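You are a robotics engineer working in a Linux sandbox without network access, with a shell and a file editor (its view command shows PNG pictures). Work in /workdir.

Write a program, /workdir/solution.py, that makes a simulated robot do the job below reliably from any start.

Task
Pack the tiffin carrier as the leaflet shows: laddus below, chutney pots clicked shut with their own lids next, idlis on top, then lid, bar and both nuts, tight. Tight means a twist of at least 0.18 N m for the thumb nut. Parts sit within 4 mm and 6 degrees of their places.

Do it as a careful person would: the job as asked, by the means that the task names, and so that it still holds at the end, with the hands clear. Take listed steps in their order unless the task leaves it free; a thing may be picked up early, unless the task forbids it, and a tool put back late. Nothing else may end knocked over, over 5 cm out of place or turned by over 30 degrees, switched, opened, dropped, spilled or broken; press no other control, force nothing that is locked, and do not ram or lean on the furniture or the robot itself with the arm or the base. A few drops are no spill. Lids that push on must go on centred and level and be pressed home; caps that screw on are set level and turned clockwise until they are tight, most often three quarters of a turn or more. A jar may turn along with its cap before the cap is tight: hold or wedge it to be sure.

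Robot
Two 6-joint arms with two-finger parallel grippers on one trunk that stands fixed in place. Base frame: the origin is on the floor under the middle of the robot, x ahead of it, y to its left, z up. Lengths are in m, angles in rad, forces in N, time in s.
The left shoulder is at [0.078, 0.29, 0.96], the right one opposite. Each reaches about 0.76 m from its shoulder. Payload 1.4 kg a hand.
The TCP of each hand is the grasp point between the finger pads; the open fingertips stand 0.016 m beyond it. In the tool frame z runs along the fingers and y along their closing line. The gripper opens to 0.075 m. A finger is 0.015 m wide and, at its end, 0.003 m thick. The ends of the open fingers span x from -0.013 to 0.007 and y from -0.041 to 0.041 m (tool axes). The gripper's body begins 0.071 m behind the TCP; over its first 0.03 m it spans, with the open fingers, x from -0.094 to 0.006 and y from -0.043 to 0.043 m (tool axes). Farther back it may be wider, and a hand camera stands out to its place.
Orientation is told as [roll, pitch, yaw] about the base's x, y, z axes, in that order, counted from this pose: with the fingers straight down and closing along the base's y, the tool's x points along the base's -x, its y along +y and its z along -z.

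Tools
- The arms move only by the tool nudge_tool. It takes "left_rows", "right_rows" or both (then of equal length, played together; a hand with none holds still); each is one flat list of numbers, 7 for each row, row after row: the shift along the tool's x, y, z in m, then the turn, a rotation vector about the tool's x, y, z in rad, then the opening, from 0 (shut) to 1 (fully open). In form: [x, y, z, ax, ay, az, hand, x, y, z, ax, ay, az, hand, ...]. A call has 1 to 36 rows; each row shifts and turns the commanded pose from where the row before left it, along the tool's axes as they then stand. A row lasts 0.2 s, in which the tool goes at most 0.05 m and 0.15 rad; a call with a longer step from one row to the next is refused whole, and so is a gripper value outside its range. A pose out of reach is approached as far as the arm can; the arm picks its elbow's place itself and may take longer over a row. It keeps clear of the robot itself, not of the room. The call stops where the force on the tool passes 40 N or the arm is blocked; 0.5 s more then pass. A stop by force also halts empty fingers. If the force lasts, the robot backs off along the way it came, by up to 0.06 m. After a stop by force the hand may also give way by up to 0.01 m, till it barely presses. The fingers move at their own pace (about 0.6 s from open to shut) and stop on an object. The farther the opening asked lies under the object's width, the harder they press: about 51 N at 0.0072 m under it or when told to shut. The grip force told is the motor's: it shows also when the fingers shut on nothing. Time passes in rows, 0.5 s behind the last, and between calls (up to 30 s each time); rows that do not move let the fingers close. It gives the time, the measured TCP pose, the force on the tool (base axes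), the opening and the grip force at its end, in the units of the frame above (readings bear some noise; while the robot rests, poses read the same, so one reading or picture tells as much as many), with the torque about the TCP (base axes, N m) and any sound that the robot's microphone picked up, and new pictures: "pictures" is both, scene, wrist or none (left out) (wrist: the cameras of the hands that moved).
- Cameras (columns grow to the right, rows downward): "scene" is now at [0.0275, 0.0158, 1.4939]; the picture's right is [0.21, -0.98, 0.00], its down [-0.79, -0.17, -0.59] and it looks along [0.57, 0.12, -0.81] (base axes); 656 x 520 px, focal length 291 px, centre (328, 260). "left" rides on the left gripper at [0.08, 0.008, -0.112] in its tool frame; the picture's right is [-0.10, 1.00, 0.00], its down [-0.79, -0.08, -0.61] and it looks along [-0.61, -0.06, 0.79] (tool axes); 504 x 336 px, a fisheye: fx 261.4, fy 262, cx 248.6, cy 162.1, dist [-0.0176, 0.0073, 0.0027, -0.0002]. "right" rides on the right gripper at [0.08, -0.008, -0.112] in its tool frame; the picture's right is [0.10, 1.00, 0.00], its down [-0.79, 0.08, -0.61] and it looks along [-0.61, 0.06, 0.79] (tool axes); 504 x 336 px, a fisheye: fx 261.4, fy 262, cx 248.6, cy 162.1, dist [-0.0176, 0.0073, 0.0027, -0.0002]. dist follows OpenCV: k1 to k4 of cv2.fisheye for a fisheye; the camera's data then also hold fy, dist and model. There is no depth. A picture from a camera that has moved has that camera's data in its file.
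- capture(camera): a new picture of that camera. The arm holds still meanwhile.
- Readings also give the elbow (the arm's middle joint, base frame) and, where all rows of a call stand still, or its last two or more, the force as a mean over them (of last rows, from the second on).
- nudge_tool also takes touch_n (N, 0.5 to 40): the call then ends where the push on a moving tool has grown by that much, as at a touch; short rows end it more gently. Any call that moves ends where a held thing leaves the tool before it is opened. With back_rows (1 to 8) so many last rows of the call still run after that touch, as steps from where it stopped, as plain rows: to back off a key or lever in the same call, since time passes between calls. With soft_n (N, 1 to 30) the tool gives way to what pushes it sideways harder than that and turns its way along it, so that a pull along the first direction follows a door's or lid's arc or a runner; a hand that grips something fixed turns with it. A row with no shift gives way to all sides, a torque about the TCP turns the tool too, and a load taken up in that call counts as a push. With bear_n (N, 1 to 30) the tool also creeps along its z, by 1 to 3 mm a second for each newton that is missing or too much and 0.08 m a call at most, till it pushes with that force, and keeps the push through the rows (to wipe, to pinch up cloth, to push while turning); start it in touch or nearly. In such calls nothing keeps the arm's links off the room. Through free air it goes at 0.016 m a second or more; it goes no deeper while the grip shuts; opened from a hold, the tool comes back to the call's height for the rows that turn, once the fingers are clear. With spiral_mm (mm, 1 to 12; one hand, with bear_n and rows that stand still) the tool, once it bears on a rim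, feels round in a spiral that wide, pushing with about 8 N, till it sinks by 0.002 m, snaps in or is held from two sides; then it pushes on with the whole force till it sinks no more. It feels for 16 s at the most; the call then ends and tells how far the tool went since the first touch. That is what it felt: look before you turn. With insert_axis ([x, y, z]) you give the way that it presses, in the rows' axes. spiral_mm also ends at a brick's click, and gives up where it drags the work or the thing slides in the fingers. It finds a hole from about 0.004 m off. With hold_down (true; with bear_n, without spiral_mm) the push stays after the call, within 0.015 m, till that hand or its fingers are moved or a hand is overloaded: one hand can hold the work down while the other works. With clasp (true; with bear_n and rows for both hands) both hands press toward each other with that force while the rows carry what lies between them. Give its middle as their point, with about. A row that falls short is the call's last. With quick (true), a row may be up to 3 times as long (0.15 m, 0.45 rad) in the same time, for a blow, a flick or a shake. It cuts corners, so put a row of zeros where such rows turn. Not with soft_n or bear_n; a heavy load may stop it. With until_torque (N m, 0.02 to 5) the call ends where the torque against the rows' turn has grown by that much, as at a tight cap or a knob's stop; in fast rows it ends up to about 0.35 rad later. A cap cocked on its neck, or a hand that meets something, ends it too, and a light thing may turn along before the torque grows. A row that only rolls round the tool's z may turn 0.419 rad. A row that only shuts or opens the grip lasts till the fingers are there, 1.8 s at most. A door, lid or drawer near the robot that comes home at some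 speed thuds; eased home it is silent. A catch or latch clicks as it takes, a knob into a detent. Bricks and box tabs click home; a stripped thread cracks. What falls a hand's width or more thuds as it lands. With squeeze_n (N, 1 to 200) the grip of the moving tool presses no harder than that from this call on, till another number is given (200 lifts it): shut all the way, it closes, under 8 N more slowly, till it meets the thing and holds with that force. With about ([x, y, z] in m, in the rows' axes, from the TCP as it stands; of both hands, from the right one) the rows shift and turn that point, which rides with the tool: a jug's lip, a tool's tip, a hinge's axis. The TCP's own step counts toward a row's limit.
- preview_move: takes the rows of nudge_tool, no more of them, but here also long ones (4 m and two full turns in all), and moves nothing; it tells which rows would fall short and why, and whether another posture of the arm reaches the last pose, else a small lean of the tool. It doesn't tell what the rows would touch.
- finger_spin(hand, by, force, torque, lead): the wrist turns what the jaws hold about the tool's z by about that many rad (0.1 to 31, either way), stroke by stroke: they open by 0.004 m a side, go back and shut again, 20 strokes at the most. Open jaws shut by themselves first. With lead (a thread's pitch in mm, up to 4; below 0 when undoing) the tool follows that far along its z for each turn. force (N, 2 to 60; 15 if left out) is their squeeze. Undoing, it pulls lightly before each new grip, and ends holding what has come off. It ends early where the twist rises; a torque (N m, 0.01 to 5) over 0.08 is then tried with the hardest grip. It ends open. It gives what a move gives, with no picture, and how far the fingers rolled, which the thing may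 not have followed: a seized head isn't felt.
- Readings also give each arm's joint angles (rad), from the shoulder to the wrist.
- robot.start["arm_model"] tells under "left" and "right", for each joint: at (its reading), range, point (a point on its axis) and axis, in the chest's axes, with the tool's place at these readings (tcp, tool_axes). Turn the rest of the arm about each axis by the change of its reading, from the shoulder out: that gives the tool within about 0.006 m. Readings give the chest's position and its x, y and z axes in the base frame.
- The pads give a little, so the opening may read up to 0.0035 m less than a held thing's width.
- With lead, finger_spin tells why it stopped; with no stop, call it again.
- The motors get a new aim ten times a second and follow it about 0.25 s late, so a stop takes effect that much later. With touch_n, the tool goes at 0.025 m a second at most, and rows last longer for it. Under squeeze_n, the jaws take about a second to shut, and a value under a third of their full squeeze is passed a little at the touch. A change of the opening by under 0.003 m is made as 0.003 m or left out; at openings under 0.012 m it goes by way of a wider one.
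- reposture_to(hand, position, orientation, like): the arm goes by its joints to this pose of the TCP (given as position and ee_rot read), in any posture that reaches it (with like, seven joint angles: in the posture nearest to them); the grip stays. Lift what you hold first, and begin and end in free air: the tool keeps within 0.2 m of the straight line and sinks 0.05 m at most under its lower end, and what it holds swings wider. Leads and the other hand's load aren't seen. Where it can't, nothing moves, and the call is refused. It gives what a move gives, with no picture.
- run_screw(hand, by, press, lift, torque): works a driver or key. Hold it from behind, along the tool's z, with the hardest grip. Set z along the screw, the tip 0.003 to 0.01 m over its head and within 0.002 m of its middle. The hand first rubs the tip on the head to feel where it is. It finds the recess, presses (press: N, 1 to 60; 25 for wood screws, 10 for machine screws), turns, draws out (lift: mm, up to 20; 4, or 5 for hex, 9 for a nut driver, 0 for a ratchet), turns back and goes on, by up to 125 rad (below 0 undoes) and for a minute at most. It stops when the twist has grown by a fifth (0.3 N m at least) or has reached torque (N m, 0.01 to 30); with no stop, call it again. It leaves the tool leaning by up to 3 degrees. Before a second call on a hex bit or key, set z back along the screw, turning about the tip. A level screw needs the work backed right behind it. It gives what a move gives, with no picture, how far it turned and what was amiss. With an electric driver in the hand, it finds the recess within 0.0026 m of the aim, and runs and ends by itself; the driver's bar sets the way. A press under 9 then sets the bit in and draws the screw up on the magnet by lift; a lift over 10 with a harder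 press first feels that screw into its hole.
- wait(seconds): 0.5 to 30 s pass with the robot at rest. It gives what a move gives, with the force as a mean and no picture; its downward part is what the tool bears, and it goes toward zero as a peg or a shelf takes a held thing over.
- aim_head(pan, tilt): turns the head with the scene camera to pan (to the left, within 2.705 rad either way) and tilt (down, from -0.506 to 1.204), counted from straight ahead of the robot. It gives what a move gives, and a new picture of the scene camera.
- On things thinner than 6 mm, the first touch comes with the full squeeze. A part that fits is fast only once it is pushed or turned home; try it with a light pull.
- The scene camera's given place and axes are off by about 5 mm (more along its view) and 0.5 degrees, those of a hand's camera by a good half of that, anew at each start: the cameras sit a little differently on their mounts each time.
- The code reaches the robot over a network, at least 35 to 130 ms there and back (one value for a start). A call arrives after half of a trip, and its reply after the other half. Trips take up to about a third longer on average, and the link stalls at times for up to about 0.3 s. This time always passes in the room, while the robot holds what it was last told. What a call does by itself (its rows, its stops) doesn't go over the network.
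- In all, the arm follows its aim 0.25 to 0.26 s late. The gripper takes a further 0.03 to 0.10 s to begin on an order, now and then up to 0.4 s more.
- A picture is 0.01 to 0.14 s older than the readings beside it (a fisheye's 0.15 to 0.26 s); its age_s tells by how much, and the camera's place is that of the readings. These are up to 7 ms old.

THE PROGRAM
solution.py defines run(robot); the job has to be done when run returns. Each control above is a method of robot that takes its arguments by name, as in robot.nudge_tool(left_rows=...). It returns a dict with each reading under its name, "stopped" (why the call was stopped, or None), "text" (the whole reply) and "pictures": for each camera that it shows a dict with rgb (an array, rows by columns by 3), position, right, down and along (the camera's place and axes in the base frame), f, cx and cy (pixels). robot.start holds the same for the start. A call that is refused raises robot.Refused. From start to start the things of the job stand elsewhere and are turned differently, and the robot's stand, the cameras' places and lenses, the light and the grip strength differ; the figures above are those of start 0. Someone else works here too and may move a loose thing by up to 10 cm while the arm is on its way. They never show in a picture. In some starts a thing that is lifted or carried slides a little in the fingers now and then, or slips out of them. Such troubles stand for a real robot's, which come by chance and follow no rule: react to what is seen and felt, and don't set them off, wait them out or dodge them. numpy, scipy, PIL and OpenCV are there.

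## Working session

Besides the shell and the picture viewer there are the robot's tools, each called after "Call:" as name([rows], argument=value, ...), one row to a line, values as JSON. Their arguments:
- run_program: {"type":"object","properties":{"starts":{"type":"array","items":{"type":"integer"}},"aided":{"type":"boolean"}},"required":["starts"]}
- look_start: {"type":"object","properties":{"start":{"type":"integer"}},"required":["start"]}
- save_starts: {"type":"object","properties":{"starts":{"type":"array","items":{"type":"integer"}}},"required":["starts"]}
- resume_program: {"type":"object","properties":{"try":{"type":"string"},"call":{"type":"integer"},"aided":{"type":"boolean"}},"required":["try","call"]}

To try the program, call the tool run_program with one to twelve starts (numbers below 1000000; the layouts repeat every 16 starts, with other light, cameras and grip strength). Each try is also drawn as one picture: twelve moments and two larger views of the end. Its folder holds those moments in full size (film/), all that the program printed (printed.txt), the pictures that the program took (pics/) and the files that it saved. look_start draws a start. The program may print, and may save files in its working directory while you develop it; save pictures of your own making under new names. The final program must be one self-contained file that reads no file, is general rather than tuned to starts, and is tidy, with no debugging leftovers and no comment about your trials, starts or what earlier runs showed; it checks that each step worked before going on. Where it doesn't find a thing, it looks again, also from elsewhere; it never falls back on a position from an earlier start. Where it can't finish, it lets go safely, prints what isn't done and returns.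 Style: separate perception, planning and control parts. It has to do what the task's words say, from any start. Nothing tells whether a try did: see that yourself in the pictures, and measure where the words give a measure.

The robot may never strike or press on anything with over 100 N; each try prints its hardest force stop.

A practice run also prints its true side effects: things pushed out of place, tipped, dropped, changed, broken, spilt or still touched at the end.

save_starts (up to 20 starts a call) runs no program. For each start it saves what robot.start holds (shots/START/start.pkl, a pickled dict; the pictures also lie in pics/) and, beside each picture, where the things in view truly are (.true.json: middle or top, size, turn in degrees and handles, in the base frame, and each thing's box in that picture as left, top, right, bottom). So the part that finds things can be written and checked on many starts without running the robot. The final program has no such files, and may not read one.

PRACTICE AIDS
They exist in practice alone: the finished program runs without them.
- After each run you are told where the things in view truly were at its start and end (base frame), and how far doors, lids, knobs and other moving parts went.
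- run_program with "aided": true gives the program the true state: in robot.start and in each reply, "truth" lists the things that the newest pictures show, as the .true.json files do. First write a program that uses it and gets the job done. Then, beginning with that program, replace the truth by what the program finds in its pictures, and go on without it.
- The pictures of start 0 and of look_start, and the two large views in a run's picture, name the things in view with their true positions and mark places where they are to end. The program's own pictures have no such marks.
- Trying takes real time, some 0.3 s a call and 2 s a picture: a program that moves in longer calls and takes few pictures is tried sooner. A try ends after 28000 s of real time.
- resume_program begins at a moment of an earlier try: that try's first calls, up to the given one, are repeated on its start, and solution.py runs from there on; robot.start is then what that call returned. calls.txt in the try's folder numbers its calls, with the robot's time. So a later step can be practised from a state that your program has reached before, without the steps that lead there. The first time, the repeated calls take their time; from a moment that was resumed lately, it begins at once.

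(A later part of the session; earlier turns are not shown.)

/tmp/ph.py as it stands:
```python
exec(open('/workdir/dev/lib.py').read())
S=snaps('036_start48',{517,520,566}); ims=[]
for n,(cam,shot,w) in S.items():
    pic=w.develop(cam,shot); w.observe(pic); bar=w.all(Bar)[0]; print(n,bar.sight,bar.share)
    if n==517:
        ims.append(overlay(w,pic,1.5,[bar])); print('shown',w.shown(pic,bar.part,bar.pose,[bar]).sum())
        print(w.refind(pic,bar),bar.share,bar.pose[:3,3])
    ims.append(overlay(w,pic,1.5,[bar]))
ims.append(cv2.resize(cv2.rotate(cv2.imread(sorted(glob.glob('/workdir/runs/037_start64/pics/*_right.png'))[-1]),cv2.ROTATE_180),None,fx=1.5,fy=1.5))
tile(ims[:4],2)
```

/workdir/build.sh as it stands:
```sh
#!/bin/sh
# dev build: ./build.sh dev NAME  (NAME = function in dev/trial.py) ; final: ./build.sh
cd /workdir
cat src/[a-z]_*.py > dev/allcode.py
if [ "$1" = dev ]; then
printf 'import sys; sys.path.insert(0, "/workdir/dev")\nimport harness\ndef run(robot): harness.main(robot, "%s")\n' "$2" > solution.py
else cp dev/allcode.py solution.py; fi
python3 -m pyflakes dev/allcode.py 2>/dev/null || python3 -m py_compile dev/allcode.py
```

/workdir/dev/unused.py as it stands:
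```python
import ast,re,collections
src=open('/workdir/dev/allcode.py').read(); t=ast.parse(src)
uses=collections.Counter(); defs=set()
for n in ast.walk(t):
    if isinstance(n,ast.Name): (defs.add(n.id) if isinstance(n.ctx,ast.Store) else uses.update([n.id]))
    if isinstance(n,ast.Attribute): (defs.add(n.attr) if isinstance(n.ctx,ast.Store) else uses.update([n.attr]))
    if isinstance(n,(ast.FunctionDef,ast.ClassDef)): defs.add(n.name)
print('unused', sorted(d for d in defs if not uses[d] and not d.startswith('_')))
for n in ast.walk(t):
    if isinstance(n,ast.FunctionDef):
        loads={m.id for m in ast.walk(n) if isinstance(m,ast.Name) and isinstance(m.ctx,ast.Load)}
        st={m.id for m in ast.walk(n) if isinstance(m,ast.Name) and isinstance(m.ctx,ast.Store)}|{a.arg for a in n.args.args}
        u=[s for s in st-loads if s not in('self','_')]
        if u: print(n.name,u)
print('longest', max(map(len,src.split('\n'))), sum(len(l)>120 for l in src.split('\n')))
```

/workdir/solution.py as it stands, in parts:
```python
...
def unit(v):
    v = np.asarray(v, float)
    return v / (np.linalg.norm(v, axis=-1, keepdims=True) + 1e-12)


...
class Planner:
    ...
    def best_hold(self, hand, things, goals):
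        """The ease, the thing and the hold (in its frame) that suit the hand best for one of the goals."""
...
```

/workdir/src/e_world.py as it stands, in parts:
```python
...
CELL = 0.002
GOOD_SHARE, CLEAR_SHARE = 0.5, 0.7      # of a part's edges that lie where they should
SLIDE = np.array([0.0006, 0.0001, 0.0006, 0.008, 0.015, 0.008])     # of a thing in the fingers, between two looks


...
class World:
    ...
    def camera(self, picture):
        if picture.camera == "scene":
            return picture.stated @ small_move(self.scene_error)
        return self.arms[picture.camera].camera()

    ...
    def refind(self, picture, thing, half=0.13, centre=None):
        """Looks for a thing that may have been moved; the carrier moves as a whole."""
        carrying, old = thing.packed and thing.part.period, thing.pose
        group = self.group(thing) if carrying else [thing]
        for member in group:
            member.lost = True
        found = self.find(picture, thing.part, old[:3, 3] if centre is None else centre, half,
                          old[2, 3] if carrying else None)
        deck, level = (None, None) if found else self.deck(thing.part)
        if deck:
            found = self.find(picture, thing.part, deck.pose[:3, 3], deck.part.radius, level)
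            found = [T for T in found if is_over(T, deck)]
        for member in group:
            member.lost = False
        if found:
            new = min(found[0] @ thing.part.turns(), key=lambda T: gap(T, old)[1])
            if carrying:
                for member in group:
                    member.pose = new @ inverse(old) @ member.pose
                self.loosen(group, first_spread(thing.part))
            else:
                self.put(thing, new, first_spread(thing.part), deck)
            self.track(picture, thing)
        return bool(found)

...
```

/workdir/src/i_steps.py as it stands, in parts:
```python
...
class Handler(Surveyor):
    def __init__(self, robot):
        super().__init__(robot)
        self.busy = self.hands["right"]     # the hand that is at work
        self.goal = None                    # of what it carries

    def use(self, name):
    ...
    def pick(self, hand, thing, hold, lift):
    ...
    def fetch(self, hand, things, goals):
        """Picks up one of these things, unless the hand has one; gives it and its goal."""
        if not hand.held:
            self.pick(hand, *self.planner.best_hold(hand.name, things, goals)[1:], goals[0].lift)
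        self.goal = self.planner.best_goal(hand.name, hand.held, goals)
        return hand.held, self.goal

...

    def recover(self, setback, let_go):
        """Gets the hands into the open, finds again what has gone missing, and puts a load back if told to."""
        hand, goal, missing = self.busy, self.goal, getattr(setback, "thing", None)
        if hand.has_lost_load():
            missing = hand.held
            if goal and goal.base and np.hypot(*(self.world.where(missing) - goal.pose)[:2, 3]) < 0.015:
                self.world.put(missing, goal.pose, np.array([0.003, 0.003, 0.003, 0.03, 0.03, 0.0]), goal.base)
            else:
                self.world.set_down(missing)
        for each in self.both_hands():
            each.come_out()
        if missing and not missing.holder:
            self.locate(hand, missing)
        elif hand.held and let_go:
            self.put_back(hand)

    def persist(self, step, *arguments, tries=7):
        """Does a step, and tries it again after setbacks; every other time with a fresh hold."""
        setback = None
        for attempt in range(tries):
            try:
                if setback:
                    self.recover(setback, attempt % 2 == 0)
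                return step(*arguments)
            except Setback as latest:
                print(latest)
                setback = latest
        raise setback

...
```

```bash
cd /workdir && export OMP_NUM_THREADS=1 OPENBLAS_NUM_THREADS=1 && python3 - <<'E'
import sys; sys.path.insert(0,'/workdir/dev'); from sub import *
sub('e_world.py',
"""GOOD_SHARE, CLEAR_SHARE = 0.5, 0.7      # of a part's edges that lie where they should
""",
"""GOOD_SHARE, CLEAR_SHARE = 0.5, 0.7      # of a part's edges that lie where they should
LEAST_SLOPE = 0.33                      # of a line of sight; from lower down a tray's rim looks like a flat part
""",
"""                          old[2, 3] if carrying else None)
        deck, level""",
"""                          old[2, 3] if carrying else None)
        found = [T for T in found if carrying or unit((self.camera(picture) - T)[:3, 3])[2] > LEAST_SLOPE]
        deck, level""")
sub('i_steps.py',
"""        self.goal = None                    # of what it carries
""",
"""        self.sought = None                  # what it is on its way to pick up
        self.goal = None                    # of what it carries
""",
"""            self.pick(hand, *self.planner.best_hold(hand.name, things, goals)[1:], goals[0].lift)
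""",
"""            _, self.sought, hold = self.planner.best_hold(hand.name, things, goals)
            self.pick(hand, self.sought, hold, goals[0].lift)
        self.sought = None
""",
"""    def recover(self, setback, let_go):
        \"\"\"Gets the hands into the open, finds again what has gone missing, and puts a load back if told to.\"\"\"
        hand, goal, missing = self.busy, self.goal, getattr(setback, "thing", None)
""",
"""    def recover(self, setback, afresh):
        \"\"\"Gets the hands into the open and finds again what has gone missing.
        To begin afresh, it puts a load back, or looks anew for a thing that the hand did not get to.\"\"\"
        hand, goal, missing = self.busy, self.goal, getattr(setback, "thing", None)
        if afresh and setback and not (missing or hand.held):
            missing = self.sought
""",
"elif hand.held and let_go:","elif hand.held and afresh:")
E
./build.sh && python3 dev/unused.py; awk 'length>120' solution.py; python3 /tmp/ph.py; diff solution.py dev/sol_v2.py
```

```text
unused ['run']
outline ['eye']
outline ['eye']
outline ['eye']
outline ['eye']
longest 120 0
517 missed 0.34375
shown 92
False 0.34375 [ 0.65 -0.11  0.74]
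520 seen 0.8378378378378378
566 missed 0.2
982d981
< LEAST_SLOPE = 0.33                      # of a line of sight; from lower down a tray's rim looks like a flat part
1360d1358
<         found = [T for T in found if carrying or unit((self.camera(picture) - T)[:3, 3])[2] > LEAST_SLOPE]
2273d2270
<         self.sought = None                  # what it is on its way to pick up
2369,2371c2366
<             _, self.sought, hold = self.planner.best_hold(hand.name, things, goals)
<             self.pick(hand, self.sought, hold, goals[0].lift)
<         self.sought = None
---
>             self.pick(hand, *self.planner.best_hold(hand.name, things, goals)[1:], goals[0].lift)
2500,2502c2495,2496
<     def recover(self, setback, afresh):
<         """Gets the hands into the open and finds again what has gone missing.
<         To begin afresh, it puts a load back, or looks anew for a thing that the hand did not get to."""
---
>     def recover(self, setback, let_go):
>         """Gets the hands into the open, finds again what has gone missing, and puts a load back if told to."""
2504,2505d2497
<         if afresh and setback and not (missing or hand.held):
<             missing = self.sought
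2516c2508
<         elif hand.held and afresh:
---
>         elif hand.held and let_go:
```

```bash
cd /workdir && export OMP_NUM_THREADS=1 OPENBLAS_NUM_THREADS=1 && python3 - <<'E'
import sys; sys.path.insert(0,'/workdir/dev'); from sub import *
sub('i_steps.py',
"""        setback = None
        for attempt in range(tries):""",
"""        setback = self.sought = None
        for attempt in range(tries):""")
E
./build.sh && python3 dev/unused.py; awk 'length>120' solution.py; python3 -c "
import ast,importlib.util
s=importlib.util.spec_from_file_location('s','/workdir/solution.py'); m=importlib.util.module_from_spec(s); s.loader.exec_module(m); print(m.run, m.LEAST_SLOPE)"; grep -n "open(\|pickle\|truth" solution.py; cp solution.py dev/sol_v3.py
```

```text
unused ['run']
outline ['eye']
outline ['eye']
outline ['eye']
outline ['eye']
longest 120 0
<function run at 0x7fa6e06db740> 0.33
```

Call:
run_program(starts=[70,71,72,73,74,75,77,80,81,83,87,96])

```text
start 70: the program ran to its end; ended at 2236 s after 1075 calls; force stops 0; side effects: none; picture: runs/038_start70/film.png
truly, at the start (base frame, m): tiffin frame middle [0.538, -0.036, 0.831], turned 34.0 degrees; divided tin middle [0.464, 0.215, 0.768], turned -58.0 degrees; pot tin middle [0.634, 0.337, 0.768], turned -48.0 degrees; divided tin middle [0.615, 0.195, 0.768], turned -56.0 degrees; tiffin lid middle [0.484, 0.358, 0.753], turned -50.0 degrees; laddu middle [0.426, -0.229, 0.763], turned -86.0 degrees; idli middle [0.499, -0.223, 0.755], turned -86.0 degrees; laddu middle [0.431, -0.301, 0.763], turned -86.0 degrees; idli middle [0.504, -0.295, 0.755], turned -86.0 degrees; laddu middle [0.436, -0.372, 0.763], turned -86.0 degrees; idli middle [0.498, -0.353, 0.755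], turned 90.0 degrees; laddu middle [0.441, -0.444, 0.763], turned -86.0 degrees; idli middle [0.514, -0.439, 0.755], turned -86.0 degrees; chutney pot middle [0.572, -0.218, 0.757], turned -86.0 degrees; chutney pot middle [0.587, -0.434, 0.757], turned -86.0 degrees; carrying bar middle [0.649, -0.271, 0.772], turned -86.0 degrees
truly, at the end (base frame, m): tiffin frame middle [0.411, -0.07, 0.831], turned -58.0 degrees; divided tin middle [0.411, -0.069, 0.773], turned -58.0 degrees; pot tin middle [0.411, -0.069, 0.818], turned -58.0 degrees; divided tin middle [0.411, -0.069, 0.863], turned -58.0 degrees; tiffin lid middle [0.412, -0.07, 0.893], turned -58.0 degrees; carrying bar middle [0.411, -0.069, 0.919], turned -58.0 degrees; thumb nut middle [0.447, -0.128, 0.916], turned -165.0 degrees; thumb nut middle [0.375, -0.011, 0.916], turned -18.0 degrees; purple parts tray middle [0.543, -0.329, 0.748], turned -86.0 degrees
the laddu does not sit right
the tiffin carrier is packed

start 71: the program ran to its end; ended at 2121 s after 989 calls; force stops 0; side effects: none; picture: runs/038_start71/film.png
truly, at the start (base frame, m): tiffin frame middle [0.482, 0.057, 0.831], turned -87.0 degrees; divided tin middle [0.434, 0.372, 0.768], turned -58.0 degrees; pot tin middle [0.604, 0.494, 0.768], turned -48.0 degrees; divided tin middle [0.585, 0.352, 0.768], turned -56.0 degrees; tiffin lid middle [0.454, 0.515, 0.753], turned -50.0 degrees; laddu middle [0.39, -0.106, 0.763], turned -93.0 degrees; idli middle [0.463, -0.109, 0.755], turned -93.0 degrees; laddu middle [0.387, -0.178, 0.763], turned -93.0 degrees; idli middle [0.459, -0.181, 0.755], turned -93.0 degrees; laddu middle [0.383, -0.25, 0.763], turned -93.0 degrees; idli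 middle [0.457, -0.271, 0.755], turned 85.0 degrees; laddu middle [0.38, -0.322, 0.763], turned -93.0 degrees; idli middle [0.453, -0.325, 0.755], turned -93.0 degrees; chutney pot middle [0.536, -0.113, 0.757], turned -93.0 degrees; chutney pot middle [0.526, -0.328, 0.757], turned -93.0 degrees; carrying bar middle [0.606, -0.174, 0.772], turned -93.0 degrees
truly, at the end (base frame, m): tiffin frame middle [0.363, 0.027, 0.831], turned -45.0 degrees; divided tin middle [0.363, 0.027, 0.773], turned -45.0 degrees; pot tin middle [0.364, 0.027, 0.818], turned -45.0 degrees; divided tin middle [0.364, 0.027, 0.863], turned -45.0 degrees; tiffin lid middle [0.364, 0.027, 0.893], turned -46.0 degrees; carrying bar middle [0.364, 0.027, 0.919], turned -46.0 degrees; thumb nut middle [0.314, 0.076, 0.916], turned -96.0 degrees; thumb nut middle [0.411, -0.022, 0.916], turned -165.0 degrees; purple parts tray middle [0.495, -0.219, 0.748], turned -93.0 degrees
the green pot lid has been moved
the right hand was stopped: stopped in row 8 (right hand): the held thing left the tool; the commanded pose is now the measured one
the tiffin carrier is packed

start 72: the program ran to its end; ended at 2105 s after 953 calls; force stops 0; side effects: none; picture: runs/038_start72/film.png
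truly, at the start (base frame, m): tiffin frame middle [0.57, 0.011, 0.831], turned -111.0 degrees; divided tin middle [0.441, 0.267, 0.768], turned -52.0 degrees; pot tin middle [0.597, 0.406, 0.768], turned -42.0 degrees; divided tin middle [0.593, 0.262, 0.768], turned -50.0 degrees; tiffin lid middle [0.445, 0.411, 0.753], turned -44.0 degrees; laddu middle [0.41, -0.155, 0.763], turned -95.0 degrees; idli middle [0.482, -0.161, 0.755], turned -95.0 degrees; laddu middle [0.404, -0.227, 0.763], turned -95.0 degrees; idli middle [0.476, -0.233, 0.755], turned -95.0 degrees; laddu middle [0.398, -0.298, 0.763], turned -95.0 degrees; idli middle [0.47, -0.305, 0.755], turned -95.0 degrees; laddu middle [0.391, -0.37, 0.763], turned -95.0 degrees; idli middle [0.464, -0.376, 0.755], turned -95.0 degrees; chutney pot middle [0.555, -0.167, 0.757], turned -95.0 degrees; chutney pot middle [0.537, -0.382, 0.757], turned -95.0 degrees; carrying bar middle [0.623, -0.231, 0.772], turned -95.0 degrees
truly, at the end (base frame, m): tiffin frame middle [0.367, -0.024, 0.831], turned -46.0 degrees; divided tin middle [0.368, -0.024, 0.773], turned -46.0 degrees; pot tin middle [0.367, -0.025, 0.818], turned -46.0 degrees; divided tin middle [0.368, -0.024, 0.863], turned -46.0 degrees; tiffin lid middle [0.367, -0.023, 0.893], turned -46.0 degrees; carrying bar middle [0.368, -0.024, 0.919], turned -46.0 degrees; thumb nut middle [0.318, 0.025, 0.916], turned -63.0 degrees; thumb nut middle [0.415, -0.074, 0.916], turned -156.0 degrees; purple parts tray middle [0.51, -0.272, 0.748], turned -95.0 degrees
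the tiffin carrier is packed

start 73: the program ran to its end; ended at 2152 s after 1031 calls; force stops 0; side effects: none; picture: runs/038_start73/film.png
truly, at the start (base frame, m): tiffin frame middle [0.498, 0.151, 0.831], turned 89.0 degrees; divided tin middle [0.368, 0.382, 0.768], turned -52.0 degrees; pot tin middle [0.526, 0.519, 0.768], turned -42.0 degrees; divided tin middle [0.52, 0.375, 0.768], turned -50.0 degrees; tiffin lid middle [0.374, 0.526, 0.753], turned -44.0 degrees; laddu middle [0.324, -0.063, 0.763], turned -89.0 degrees; idli middle [0.397, -0.061, 0.755], turned -89.0 degrees; laddu middle [0.325, -0.135, 0.763], turned -89.0 degrees; idli middle [0.398, -0.133, 0.755], turned -89.0 degrees; laddu middle [0.327, -0.207, 0.763], turned -89.0 degrees; idli middle [0.4, -0.205, 0.755], turned -89.0 degrees; laddu middle [0.328, -0.279, 0.763], turned -89.0 degrees; idli middle [0.401, -0.277, 0.755], turned -89.0 degrees; chutney pot middle [0.47, -0.06, 0.757], turned -89.0 degrees; chutney pot middle [0.474, -0.276, 0.757], turned -89.0 degrees; carrying bar middle [0.544, -0.116, 0.772], turned -89.0 degrees
truly, at the end (base frame, m): tiffin frame middle [0.322, 0.068, 0.831], turned -36.0 degrees; divided tin middle [0.323, 0.068, 0.773], turned -36.0 degrees; pot tin middle [0.323, 0.068, 0.818], turned -36.0 degrees; divided tin middle [0.323, 0.068, 0.863], turned -36.0 degrees; tiffin lid middle [0.323, 0.068, 0.893], turned -36.0 degrees; carrying bar middle [0.323, 0.068, 0.919], turned -36.0 degrees; thumb nut middle [0.266, 0.109, 0.916], turned -32.0 degrees; thumb nut middle [0.378, 0.027, 0.916], turned 162.0 degrees; purple parts tray middle [0.436, -0.169, 0.748], turned -89.0 degrees; purple parts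 tray middle [0.447, 0.45, 0.748], turned -92.0 degrees
the laddu does not sit right
the tiffin carrier is packed

start 74: the program ran to its end; ended at 2170 s after 1040 calls; force stops 0; side effects: none; picture: runs/038_start74/film.png
truly, at the start (base frame, m): tiffin frame middle [0.431, 0.106, 0.831], turned -62.0 degrees; divided tin middle [0.387, 0.318, 0.768], turned -49.0 degrees; pot tin middle [0.536, 0.466, 0.768], turned -39.0 degrees; divided tin middle [0.539, 0.322, 0.768], turned -47.0 degrees; tiffin lid middle [0.384, 0.462, 0.753], turned -41.0 degrees; laddu middle [0.335, -0.106, 0.763], turned -86.0 degrees; idli middle [0.408, -0.101, 0.755], turned -86.0 degrees; laddu middle [0.34, -0.178, 0.763], turned -86.0 degrees; idli middle [0.407, -0.189, 0.755], turned -20.0 degrees; laddu middle [0.345, -0.25, 0.763], turned -86.0 degrees; idli middle [0.418, -0.244, 0.755], turned -86.0 degrees; laddu middle [0.351, -0.321, 0.763], turned -86.0 degrees; idli middle [0.423, -0.316, 0.755], turned -86.0 degrees; chutney pot middle [0.48, -0.095, 0.757], turned -86.0 degrees; chutney pot middle [0.496, -0.311, 0.757], turned -86.0 degrees; carrying bar middle [0.557, -0.148, 0.772], turned -86.0 degrees
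truly, at the end (base frame, m): tiffin frame middle [0.316, 0.031, 0.831], turned -39.0 degrees; divided tin middle [0.317, 0.032, 0.773], turned -38.0 degrees; pot tin middle [0.317, 0.031, 0.818], turned -39.0 degrees; divided tin middle [0.317, 0.031, 0.863], turned -39.0 degrees; tiffin lid middle [0.317, 0.032, 0.893], turned -39.0 degrees; carrying bar middle [0.317, 0.031, 0.919], turned -39.0 degrees; thumb nut middle [0.262, 0.074, 0.916], turned -66.0 degrees; thumb nut middle [0.37, -0.012, 0.916], turned -172.0 degrees; purple parts tray middle [0.452, -0.206, 0.748], turned -86.0 degrees; purple parts tray middle [0.462, 0.392, 0.748], turned -89.0 degrees
the tiffin carrier is packed

start 75: the program ran to its end; ended at 2286 s after 1075 calls; force stops 0; side effects: none; picture: runs/038_start75/film.png
truly, at the start (base frame, m): tiffin frame middle [0.441, 0.14, 0.831], turned -127.0 degrees; divided tin middle [0.396, 0.367, 0.768], turned -47.0 degrees; pot tin middle [0.54, 0.519, 0.768], turned -37.0 degrees; divided tin middle [0.547, 0.376, 0.768], turned -45.0 degrees; tiffin lid middle [0.388, 0.511, 0.753], turned -39.0 degrees; laddu middle [0.34, -0.062, 0.763], turned -91.0 degrees; idli middle [0.413, -0.064, 0.755], turned -91.0 degrees; laddu middle [0.339, -0.134, 0.763], turned -91.0 degrees; idli middle [0.392, -0.118, 0.755], turned -173.0 degrees; laddu middle [0.337, -0.206, 0.763], turned -91.0 degrees; idli middle [0.41, -0.208, 0.755], turned -91.0 degrees; laddu middle [0.335, -0.278, 0.763], turned -91.0 degrees; idli middle [0.408, -0.28, 0.755], turned -91.0 degrees; chutney pot middle [0.486, -0.066, 0.757], turned -91.0 degrees; chutney pot middle [0.481, -0.282, 0.757], turned -91.0 degrees;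 carrying bar middle [0.558, -0.125, 0.772], turned -91.0 degrees
truly, at the end (base frame, m): tiffin frame middle [0.32, 0.071, 0.831], turned 145.0 degrees; divided tin middle [0.319, 0.072, 0.773], turned -35.0 degrees; pot tin middle [0.32, 0.071, 0.818], turned -35.0 degrees; divided tin middle [0.32, 0.072, 0.863], turned -35.0 degrees; tiffin lid middle [0.32, 0.071, 0.893], turned -36.0 degrees; carrying bar middle [0.32, 0.072, 0.919], turned -36.0 degrees; thumb nut middle [0.263, 0.111, 0.916], turned -21.0 degrees; thumb nut middle [0.376, 0.031, 0.916], turned 176.0 degrees; purple parts tray middle [0.448, -0.173, 0.748], turned -91.0 degrees; purple parts tray middle [0.468, 0.443, 0.748], turned -87.0 degrees
the divided tin does not go onto the rods
the laddu does not sit right
the tiffin carrier is packed

start 77: the program ran to its end; ended at 2107 s after 1026 calls; force stops 0; side effects: none; picture: runs/038_start77/film.png
truly, at the start (base frame, m): tiffin frame middle [0.445, 0.164, 0.831], turned 53.0 degrees; divided tin middle [0.364, 0.404, 0.768], turned -52.0 degrees; pot tin middle [0.521, 0.543, 0.768], turned -42.0 degrees; divided tin middle [0.516, 0.399, 0.768], turned -50.0 degrees; tiffin lid middle [0.369, 0.548, 0.753], turned -44.0 degrees; laddu middle [0.358, -0.015, 0.763], turned -90.0 degrees; idli middle [0.431, -0.014, 0.755], turned -90.0 degrees; laddu middle [0.358, -0.087, 0.763], turned -90.0 degrees; idli middle [0.431, -0.086, 0.755], turned -90.0 degrees; laddu middle [0.358, -0.159, 0.763], turned -90.0 degrees; idli middle [0.431, -0.158, 0.755], turned -90.0 degrees; laddu middle [0.359, -0.231, 0.763], turned -90.0 degrees; idli middle [0.432, -0.23, 0.755], turned -90.0 degrees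; chutney pot middle [0.504, -0.014, 0.757], turned -90.0 degrees; chutney pot middle [0.505, -0.23, 0.757], turned -90.0 degrees; carrying bar middle [0.577, -0.072, 0.772], turned -90.0 degrees
truly, at the end (base frame, m): tiffin frame middle [0.319, 0.121, 0.831], turned -32.0 degrees; divided tin middle [0.319, 0.121, 0.773], turned -32.0 degrees; pot tin middle [0.319, 0.121, 0.818], turned -32.0 degrees; divided tin middle [0.32, 0.121, 0.863], turned -32.0 degrees; tiffin lid middle [0.319, 0.12, 0.893], turned -33.0 degrees; carrying bar middle [0.318, 0.121, 0.919], turned -33.0 degrees; thumb nut middle [0.26, 0.158, 0.916], turned -17.0 degrees; thumb nut middle [0.377, 0.084, 0.916], turned 151.0 degrees; purple parts tray middle [0.443, 0.474, 0.748], turned -92.0 degrees; purple parts tray middle [0.468, -0.122, 0.748], turned -90.0 degrees
the laddu does not sit right
the tiffin carrier is packed

start 80: the program ran to its end; ended at 2313 s after 1084 calls; force stops 0; side effects: none; picture: runs/038_start80/film.png
truly, at the start (base frame, m): tiffin frame middle [0.545, 0.167, 0.831], turned -90.0 degrees; divided tin middle [0.475, 0.415, 0.768], turned -49.0 degrees; pot tin middle [0.625, 0.561, 0.768], turned -39.0 degrees; divided tin middle [0.627, 0.417, 0.768], turned -47.0 degrees; tiffin lid middle [0.473, 0.559, 0.753], turned -41.0 degrees; laddu middle [0.437, -0.033, 0.763], turned -95.0 degrees; idli middle [0.51, -0.04, 0.755], turned -95.0 degrees; laddu middle [0.431, -0.105, 0.763], turned -95.0 degrees; idli middle [0.503, -0.111, 0.755], turned -95.0 degrees; laddu middle [0.424, -0.176, 0.763], turned -95.0 degrees; idli middle [0.497, -0.183, 0.755], turned -95.0 degrees; laddu middle [0.418, -0.248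, 0.763], turned -95.0 degrees; idli middle [0.49, -0.255, 0.755], turned -95.0 degrees; chutney pot middle [0.583, -0.046, 0.757], turned -95.0 degrees; chutney pot middle [0.563, -0.261, 0.757], turned -95.0 degrees; carrying bar middle [0.65, -0.11, 0.772], turned -95.0 degrees
truly, at the end (base frame, m): tiffin frame middle [0.412, 0.102, 0.831], turned -42.0 degrees; divided tin middle [0.412, 0.101, 0.773], turned -43.0 degrees; pot tin middle [0.411, 0.101, 0.818], turned -42.0 degrees; divided tin middle [0.412, 0.101, 0.863], turned -43.0 degrees; tiffin lid middle [0.412, 0.101, 0.893], turned -42.0 degrees; carrying bar middle [0.412, 0.103, 0.919], turned -43.0 degrees; thumb nut middle [0.361, 0.148, 0.916], turned -64.0 degrees; thumb nut middle [0.463, 0.055, 0.916], turned -147.0 degrees; purple parts tray middle [0.537, -0.15, 0.748], turned -95.0 degrees
the idli is not to be seen
the tiffin carrier is packed

start 81: the program ran to its end; ended at 2224 s after 1030 calls; force stops 0; side effects: none; picture: runs/038_start81/film.png
truly, at the start (base frame, m): tiffin frame middle [0.384, 0.081, 0.831], turned -9.0 degrees; divided tin middle [0.347, 0.379, 0.768], turned -43.0 degrees; pot tin middle [0.481, 0.54, 0.768], turned -33.0 degrees; divided tin middle [0.498, 0.397, 0.768], turned -41.0 degrees; tiffin lid middle [0.33, 0.522, 0.753], turned -35.0 degrees; laddu middle [0.273, -0.068, 0.763], turned -89.0 degrees; idli middle [0.346, -0.067, 0.755], turned -89.0 degrees; laddu middle [0.275, -0.14, 0.763], turned -89.0 degrees; idli middle [0.348, -0.139, 0.755], turned -89.0 degrees; laddu middle [0.276, -0.212, 0.763], turned -89.0 degrees; idli middle [0.349, -0.211, 0.755], turned -89.0 degrees; laddu middle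 [0.277, -0.284, 0.763], turned -89.0 degrees; idli middle [0.35, -0.283, 0.755], turned -89.0 degrees; chutney pot middle [0.419, -0.066, 0.757], turned -89.0 degrees; chutney pot middle [0.423, -0.282, 0.757], turned -89.0 degrees; carrying bar middle [0.493, -0.122, 0.772], turned -89.0 degrees
truly, at the end (base frame, m): tiffin frame middle [0.275, 0.074, 0.831], turned -26.0 degrees; divided tin middle [0.276, 0.075, 0.863], turned -26.0 degrees; pot tin middle [0.275, 0.075, 0.818], turned -26.0 degrees; divided tin middle [0.275, 0.075, 0.773], turned -26.0 degrees; tiffin lid middle [0.276, 0.074, 0.893], turned 153.0 degrees; carrying bar middle [0.275, 0.075, 0.919], turned -27.0 degrees; thumb nut middle [0.337, 0.043, 0.916], turned -146.0 degrees; thumb nut middle [0.214, 0.104, 0.916], turned -82.0 degrees; purple parts tray middle [0.385, -0.174, 0.748], turned -89.0 degrees; purple parts tray middle [0.414, 0.459, 0.748], turned -83.0 degrees
the laddu does not sit right
the tiffin carrier is packed

start 83: the program ran to its end; ended at 2144 s after 990 calls; force stops 0; side effects: none; picture: runs/038_start83/film.png
truly, at the start (base frame, m): tiffin frame middle [0.578, -0.034, 0.831], turned 155.0 degrees; divided tin middle [0.449, 0.213, 0.768], turned -51.0 degrees; pot tin middle [0.605, 0.353, 0.768], turned -41.0 degrees; divided tin middle [0.601, 0.209, 0.768], turned -49.0 degrees; tiffin lid middle [0.453, 0.357, 0.753], turned -43.0 degrees; laddu middle [0.369, -0.208, 0.763], turned -89.0 degrees; idli middle [0.442, -0.207, 0.755], turned -89.0 degrees; laddu middle [0.37, -0.28, 0.763], turned -89.0 degrees; idli middle [0.436, -0.27, 0.755], turned 38.0 degrees; laddu middle [0.372, -0.352, 0.763],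 turned -89.0 degrees; idli middle [0.445, -0.351, 0.755], turned -89.0 degrees; laddu middle [0.373, -0.424, 0.763], turned -89.0 degrees; idli middle [0.446, -0.423, 0.755], turned -89.0 degrees; chutney pot middle [0.515, -0.206, 0.757], turned -89.0 degrees; chutney pot middle [0.519, -0.422, 0.757], turned -89.0 degrees; carrying bar middle [0.589, -0.262, 0.772], turned -89.0 degrees
truly, at the end (base frame, m): tiffin frame middle [0.367, -0.057, 0.831], turned 127.0 degrees; divided tin middle [0.367, -0.057, 0.773], turned -53.0 degrees; pot tin middle [0.367, -0.057, 0.818], turned -54.0 degrees; divided tin middle [0.368, -0.056, 0.863], turned -53.0 degrees; tiffin lid middle [0.367, -0.057, 0.893], turned -53.0 degrees; carrying bar middle [0.366, -0.057, 0.919], turned -54.0 degrees; thumb nut middle [0.325, -0.001, 0.916], turned -70.0 degrees; thumb nut middle [0.408, -0.112, 0.916], turned -50.0 degrees; purple parts tray middle [0.481, -0.314, 0.748], turned -89.0 degrees
the tiffin carrier is packed

start 87: the program ran to its end; ended at 2304 s after 1080 calls; force stops 0; side effects: none; picture: runs/038_start87/film.png
truly, at the start (base frame, m): tiffin frame middle [0.482, 0.057, 0.831], turned -87.0 degrees; divided tin middle [0.434, 0.372, 0.768], turned -58.0 degrees; pot tin middle [0.604, 0.494, 0.768], turned -48.0 degrees; divided tin middle [0.585, 0.352, 0.768], turned -56.0 degrees; tiffin lid middle [0.454, 0.515, 0.753], turned -50.0 degrees; laddu middle [0.39, -0.106, 0.763], turned -93.0 degrees; idli middle [0.463, -0.109, 0.755], turned -93.0 degrees; laddu middle [0.387, -0.178, 0.763], turned -93.0 degrees; idli middle [0.459, -0.181, 0.755], turned -93.0 degrees; laddu middle [0.383, -0.25, 0.763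], turned -93.0 degrees; idli middle [0.457, -0.271, 0.755], turned 85.0 degrees; laddu middle [0.38, -0.322, 0.763], turned -93.0 degrees; idli middle [0.453, -0.325, 0.755], turned -93.0 degrees; chutney pot middle [0.536, -0.113, 0.757], turned -93.0 degrees; chutney pot middle [0.526, -0.328, 0.757], turned -93.0 degrees; carrying bar middle [0.606, -0.174, 0.772], turned -93.0 degrees
truly, at the end (base frame, m): tiffin frame middle [0.363, 0.026, 0.831], turned -45.0 degrees; divided tin middle [0.362, 0.026, 0.773], turned -45.0 degrees; pot tin middle [0.362, 0.025, 0.818], turned -45.0 degrees; divided tin middle [0.363, 0.026, 0.863], turned -46.0 degrees; tiffin lid middle [0.363, 0.026, 0.893], turned -45.0 degrees; carrying bar middle [0.363, 0.027, 0.919], turned -45.0 degrees; thumb nut middle [0.411, -0.023, 0.916], turned -126.0 degrees; thumb nut middle [0.314, 0.075, 0.916], turned -112.0 degrees; purple parts tray middle [0.495, -0.219, 0.748], turned -93.0 degrees; purple parts tray middle [0.519, 0.433, 0.748], turned -98.0 degrees
the laddu does not sit right
the laddu does not sit right
the laddu does not sit right
the right hand was stopped: stopped in row 7 (right hand): the held thing left the tool; the commanded pose is now the measured one
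the tiffin carrier is packed

start 96: the program ran to its end; ended at 2444 s after 1255 calls; force stops 0; side effects: none; picture: runs/038_start96/film.png
truly, at the start (base frame, m): tiffin frame middle [0.545, 0.166, 0.831], turned -90.0 degrees; divided tin middle [0.475, 0.415, 0.768], turned -49.0 degrees; pot tin middle [0.625, 0.561, 0.768], turned -39.0 degrees; divided tin middle [0.627, 0.417, 0.768], turned -47.0 degrees; tiffin lid middle [0.473, 0.559, 0.753], turned -41.0 degrees; laddu middle [0.437, -0.033, 0.763], turned -95.0 degrees; idli middle [0.51, -0.04, 0.755], turned -95.0 degrees; laddu middle [0.431, -0.105, 0.763], turned -95.0 degrees; idli middle [0.503, -0.111, 0.755], turned -95.0 degrees; laddu middle [0.424, -0.177, 0.763], turned -95.0 degrees; idli middle [0.497, -0.183, 0.755], turned -95.0 degrees; laddu middle [0.418, -0.248, 0.763], turned -95.0 degrees; idli middle [0.49, -0.255, 0.755], turned -95.0 degrees; chutney pot middle [0.582, -0.046, 0.757], turned -95.0 degrees; chutney pot middle [0.563, -0.261, 0.757], turned -95.0 degrees; carrying bar middle [0.65, -0.111, 0.772], turned -95.0 degrees
truly, at the end (base frame, m): tiffin frame middle [0.412, 0.102, 0.831], turned -43.0 degrees; divided tin middle [0.412, 0.102, 0.773], turned -43.0 degrees; pot tin middle [0.412, 0.102, 0.818], turned -43.0 degrees; divided tin middle [0.413, 0.102, 0.863], turned -44.0 degrees; tiffin lid middle [0.413, 0.102, 0.893], turned -43.0 degrees; carrying bar middle [0.413, 0.103, 0.919], turned -43.0 degrees; thumb nut middle [0.362, 0.15, 0.916], turned -98.0 degrees; thumb nut middle [0.463, 0.055, 0.916], turned -153.0 degrees; purple parts tray middle [0.537, -0.151, 0.748], turned -95.0 degrees
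the laddu does not sit right
the laddu does not sit right
the laddu does not sit right
the pot tin does not go onto the rods
the nut does not go onto the rods
the tiffin carrier is packed
```

```bash
cd /workdir && export OMP_NUM_THREADS=1 OPENBLAS_NUM_THREADS=1 && cat dev/layers.py && python3 dev/layers.py 038 0 6 && cp dev/v.png dev/v1.png && python3 dev/layers.py 038 6 12; cmp solution.py runs/038_start70/solution.py && echo same
```

```text
# contact sheet of the last right-hand picture before each left-hand phase (laddus, pots, idlis)
import sys, glob, re, json, cv2, numpy as np
rows=[]
ds=sorted(glob.glob('/workdir/runs/%s*'%sys.argv[1]))[int(sys.argv[2]):int(sys.argv[3])]
for d in ds:
    P=sorted((int(m[1]),m[2],f) for f in glob.glob(d+'/pics/*.png') for m in [re.search(r'(\d+)_(\w+)\.png',f)] if m[2]!='scene' and int(m[1])>0)
    runs=[]
    for p in P:
        if runs and runs[-1][0][1]==p[1]: runs[-1].append(p)
        else: runs.append([p])
    R=[r for r,nx in zip(runs,runs[1:]) if r[0][1]=='right' and len(r)>=20]
    R=R[1:4] if R[0][0][0]<30 else R[:3]
    ims=[]
    for r in R:
        im=cv2.rotate(cv2.imread(r[-1][2]),cv2.ROTATE_180)[95:300,130:380]
        im=(255*(im/255.)**.7).astype(np.uint8); cv2.putText(im,'%s:%d'%(d.split('start')[-1],r[-1][0]),(2,14),0,.5,(0,255,255),1); ims.append(im)
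    while len(ims)<3: ims.append(ims[0]*0)
    rows.append(np.hstack(ims))
if len(rows)%2: rows.append(rows[0]*0)
cv2.imwrite('/workdir/dev/v.png',np.vstack([np.hstack(rows[i:i+2]) for i in range(0,len(rows),2)]))
same
```

View /workdir/dev/v1.png

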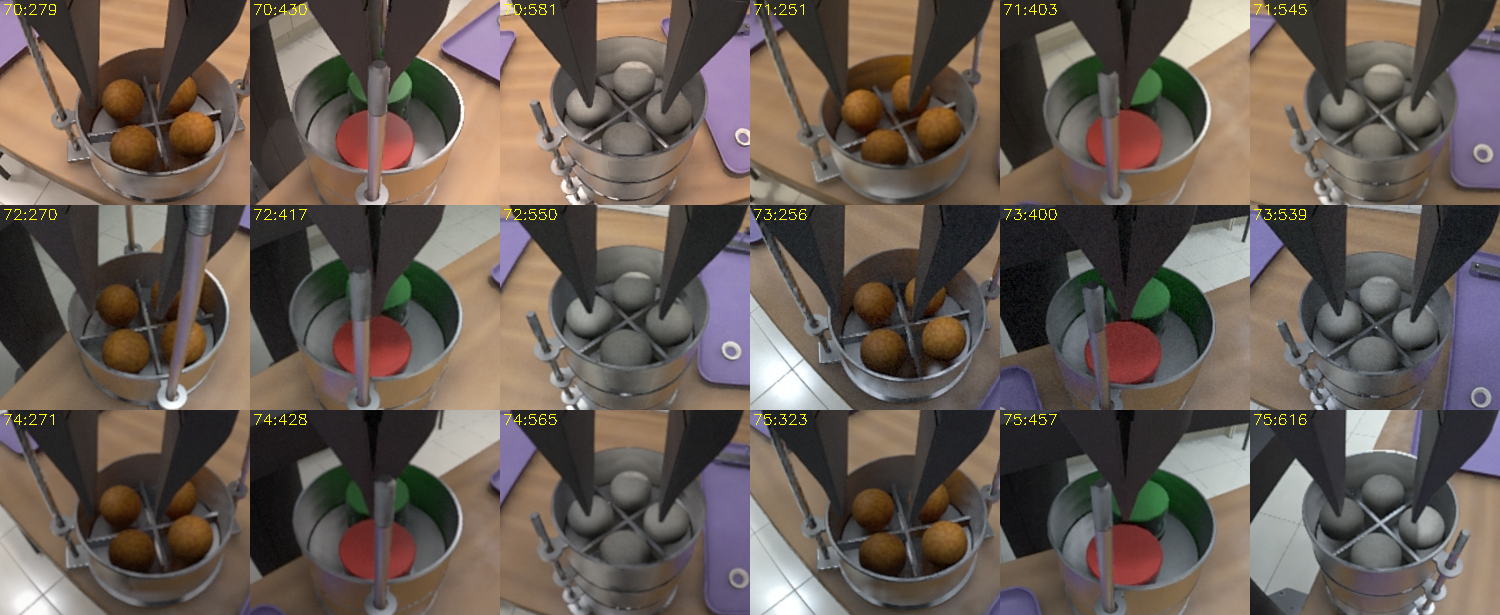

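View /workdir/dev/v.png

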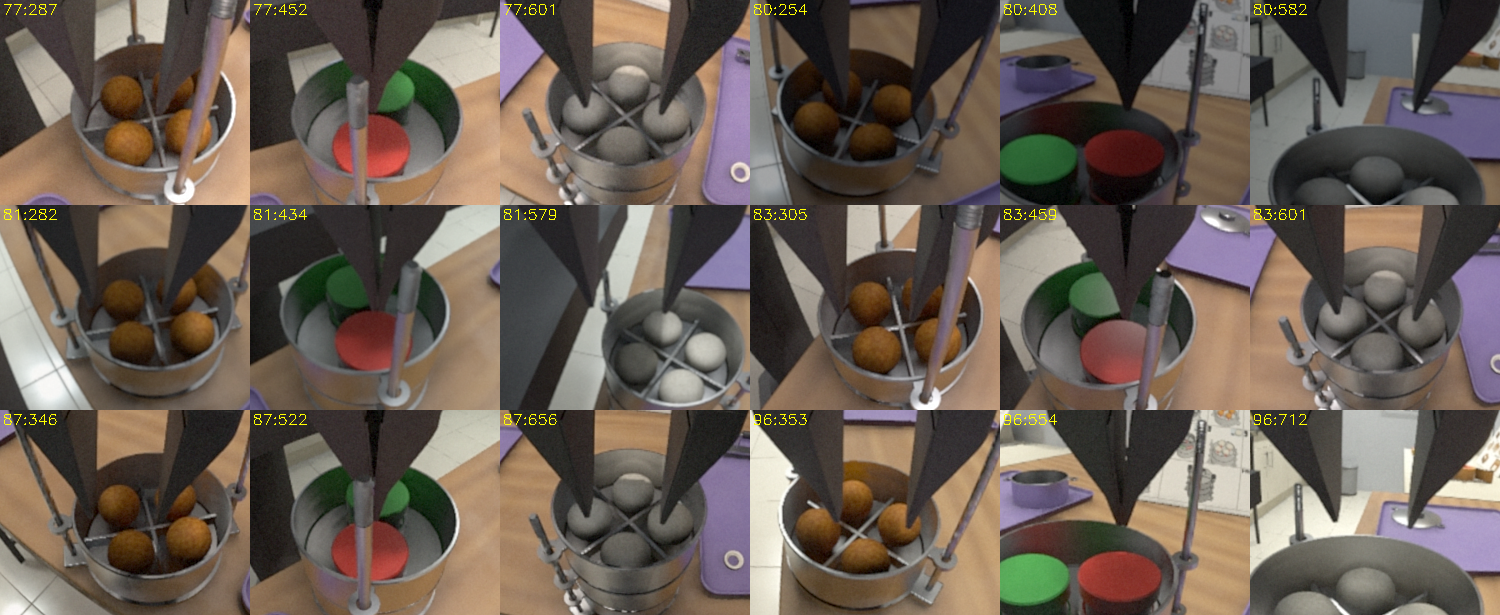

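```bash
cd /workdir && export OMP_NUM_THREADS=1 OPENBLAS_NUM_THREADS=1 && python3 - <<'E'
import cv2, glob, numpy as np
ims=[]
for s,n in ((80,582),(96,712)):
    im=cv2.rotate(cv2.imread('runs/038_start%d/pics/%d_right.png'%(s,n)),cv2.ROTATE_180)
    im=(255*(im/255.)**.7).astype(np.uint8); cv2.putText(im,str(s),(4,18),0,.6,(0,255,255),1); ims.append(cv2.resize(im,(750,500)))
top=np.hstack(ims)
ends=[]
for d in sorted(glob.glob('runs/038_*')):
    f=cv2.imread(d+'/film.png')[600:1000,67:572]
    f=cv2.resize(f[60:340,40:460],(375,250),interpolation=cv2.INTER_AREA); cv2.putText(f,d[-2:],(4,18),0,.6,(0,255,255),1); ends.append(f)
cv2.imwrite('dev/v.png',np.vstack([top]+[np.hstack(ends[i:i+4]) for i in (0,4,8)]))
E
cat dev/foodstat.py; python3 dev/foodstat.py 036; grep -n "plays" src/c_parts.py
```

```text
# food offsets in their tin (world axes, mm): true and believed after each one's step, after all four, at the end
exec(open('/workdir/dev/lib.py').read())
import re
A=.0226; rows=[]
def true_offsets(T):
    f=[x for x in T if x['name']=='tiffin frame']; out={}
    if not f: return out
    f=f[0]
    for kind,z0,z1 in (('laddu',.745,.752),('idli',.835,.842)):
        tin=[x for x in T if x['name']=='divided tin' and z0<x['foot_top_z'][0]<z1 and np.hypot(*np.subtract(x['centre'],f['centre'])[:2])<.01]
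        if not tin: continue
        F=flat_pose(*tin[0]['centre'][:2],tin[0]['foot_top_z'][0],np.radians(f['yaw']+wrap(tin[0]['yaw']-f['yaw'],180)))
        for x in T:
            p=apply(inverse(F),x['centre'])
            if x['name']==kind and np.hypot(*p[:2])<.05 and p[2]<.0245:
                s=np.sign(p[:2]); out[kind,*np.sign(F[:2,:2]@s+[1e-9,0]).astype(int)*0+s.astype(int)]=(F[:2,:2]@(p[:2]-s*A)*1e3,x['tilt'],F[:2,:2]@s)
    return out
for d in sorted(sum((glob.glob('/workdir/runs/%s*'%r) for r in sys.argv[1:]),[])):
    cks={}
    for f in sorted(glob.glob(d+'/ck_*.pkl')):
        n,_,tag,job=pickle.load(open(f,'rb')); cks[n]=tag,job
    now={}; rec={}
    for n,name,kw,r in stream(d+'/calls.pkl'):
        now.update(true_offsets(r.get('truth') or []))
        if n in cks:
            tag,job=cks[n]
            for kind,K,i in (('laddu',Laddu,0),('idli',Idli,2)):
                for t in job.world.all(K):
                    if t.done:
                        tin=job.stack[i]; p=apply(inverse(tin.pose),t.pose[:3,3]); R=tin.pose[:2,:2]; s=np.sign(p[:2]); est=R@(p[:2]-s*A)*1e3
                        key=[k for k,v in now.items() if k[0]==kind and v[2]@(R@s)>1.5]
                        if key: rec.setdefault(key[0],{})[tag]=(now[key[0]][0],est,now[key[0]][1])
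    for k,v in rec.items():
        first=min(v); four=9 if k[0]=='laddu' else 19
        if 25 in v: rows.append((d[-11:],k[0],first,v[first],v[four],v[21],v[24],v[25]))
pickle.dump(rows,open('/tmp/food.pkl','wb'))
for kind in ('laddu','idli'):
    R=[r for r in rows if r[1]==kind]
    for i,nm in ((3,'own'),(4,'four'),(5,'bar'),(6,'run down'),(7,'end')):
        t=np.array([r[i][0] for r in R]); e=np.array([r[i][1] for r in R]); n=np.linalg.norm(t,axis=1)
        print(kind,nm,len(R),'true mean',t.mean(0),'sd',t.std(0),'>3: %d >4: %d'%((n>3).sum(),(n>4).sum()),'tilt>6: %d'%sum(r[i][2]>6 for r in R),*(('est-true mean',(e-t).mean(0),'sd',(e-t).std(0)) if i<5 else ()))
runs={}
for r in rows: runs.setdefault(r[0],[]).append(r)
for k,v in runs.items(): print(k,' '.join('%s%.1f/%.1f/%.1f'%(r[1][0],*(np.linalg.norm(r[i][0]) for i in (3,4,7))) for r in v),'BAD' if max(np.linalg.norm(r[7][0]) for r in v)>4 else '')
laddu own 44 true mean [0.08 0.14] sd [0.91 0.84] >3: 0 >4: 0 tilt>6: 0 est-true mean [-0.07  0.06] sd [0.62 0.73]
laddu four 44 true mean [0.23 0.43] sd [0.96 1.04] >3: 1 >4: 0 tilt>6: 0 est-true mean [-0.23 -0.39] sd [0.54 0.71]
laddu bar 44 true mean [0.48 0.45] sd [0.95 0.94] >3: 1 >4: 0 tilt>6: 0
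laddu run down 44 true mean [0.64 0.91] sd [0.88 1.37] >3: 4 >4: 1 tilt>6: 3
laddu end 44 true mean [0.45 0.75] sd [1.12 1.33] >3: 3 >4: 1 tilt>6: 6
idli own 44 true mean [-0.29 -0.5 ] sd [1.04 1.52] >3: 5 >4: 2 tilt>6: 0 est-true mean [0.39 0.57] sd [0.87 1.59]
idli four 44 true mean [-0.32 -0.48] sd [1.18 1.43] >3: 4 >4: 2 tilt>6: 0 est-true mean [0.38 0.23] sd [0.72 1.48]
idli bar 44 true mean [-0.3  -0.41] sd [1.23 1.39] >3: 4 >4: 2 tilt>6: 0
idli run down 44 true mean [-0.09 -0.55] sd [1.15 1.39] >3: 4 >4: 1 tilt>6: 0
idli end 44 true mean [ 0.   -0.56] sd [1.09 1.55] >3: 4 >4: 3 tilt>6: 0
036_start12 l1.1/0.6/2.5 l1.4/2.4/3.4 l0.6/1.1/2.6 l1.1/1.1/1.7 i2.1/2.1/2.0 i2.0/2.0/1.7 i1.1/1.1/0.9 i2.4/2.4/2.3 
036_start14 l2.0/1.2/1.6 l1.4/1.1/1.1 l1.2/2.0/2.3 l0.9/0.9/1.1 i1.2/2.0/2.7 i1.4/1.0/1.0 i2.3/3.5/3.5 i1.3/1.3/0.3 
036_start21 l0.3/0.3/1.4 l0.3/0.3/0.7 l1.1/2.0/2.0 l0.9/0.9/0.9 i1.2/1.2/1.4 i1.2/1.2/0.7 i1.2/1.2/2.2 i1.2/1.2/0.4 
036_start23 l1.4/2.5/1.1 l0.9/3.6/2.5 l0.9/1.8/2.0 l1.4/1.4/1.4 i1.5/1.5/0.6 i0.9/1.9/1.4 i1.1/1.1/1.1 i2.2/2.2/1.1 
036_start32 l2.3/2.1/2.1 l1.0/1.2/1.9 l1.4/1.8/2.7 l0.6/0.6/1.1 i0.6/1.5/1.9 i1.4/1.4/1.8 i4.1/4.1/4.1 i1.5/1.5/0.6 BAD
036_start34 l1.3/1.3/1.1 l1.9/2.2/2.5 l1.1/1.1/1.9 l1.5/1.5/1.1 i1.9/0.9/2.6 i0.1/0.1/0.3 i1.5/1.5/1.7 i0.1/0.1/1.1 
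036_start38 l0.7/0.7/1.8 l2.6/2.6/4.8 l0.8/0.8/2.5 l1.6/1.6/1.6 i3.5/2.5/2.0 i2.6/2.6/2.6 i0.7/0.7/1.2 i0.8/0.8/0.8 BAD
036_start40 l1.6/1.9/3.2 l0.6/1.6/2.8 l0.6/0.6/1.4 l0.6/0.6/1.0 i3.6/3.6/4.0 i1.1/1.4/1.4 i2.1/2.1/2.3 i2.4/2.4/2.0 BAD
036_start44 l1.5/0.9/0.3 l1.5/1.5/1.7 l0.8/0.8/0.3 l0.3/0.3/0.3 i0.8/0.8/2.2 i1.7/1.7/0.8 i1.7/1.7/2.8 i2.3/2.3/1.1 
036_start46 l1.1/1.1/1.9 l1.1/1.1/2.2 l0.7/0.7/1.5 l1.3/1.3/1.3 i0.9/0.3/1.4 i0.9/0.3/0.9 i2.2/2.5/1.4 i4.3/4.3/4.5 BAD
036_start61 l1.3/1.3/1.6 l1.4/1.5/1.1 l0.4/1.3/1.6 l1.5/1.5/1.0 i0.8/1.8/1.6 i2.2/0.8/1.9 i3.0/2.7/2.3 i0.8/0.8/0.6 
104:    plays = (0.004,)    # how far from its place it may be seen, the first and each further time it is put there
227:    hemmed, plays = True, (0.0022, 0.0028, 0.004, 0.007)
242:    hemmed, plays = True, (0.007,)
```

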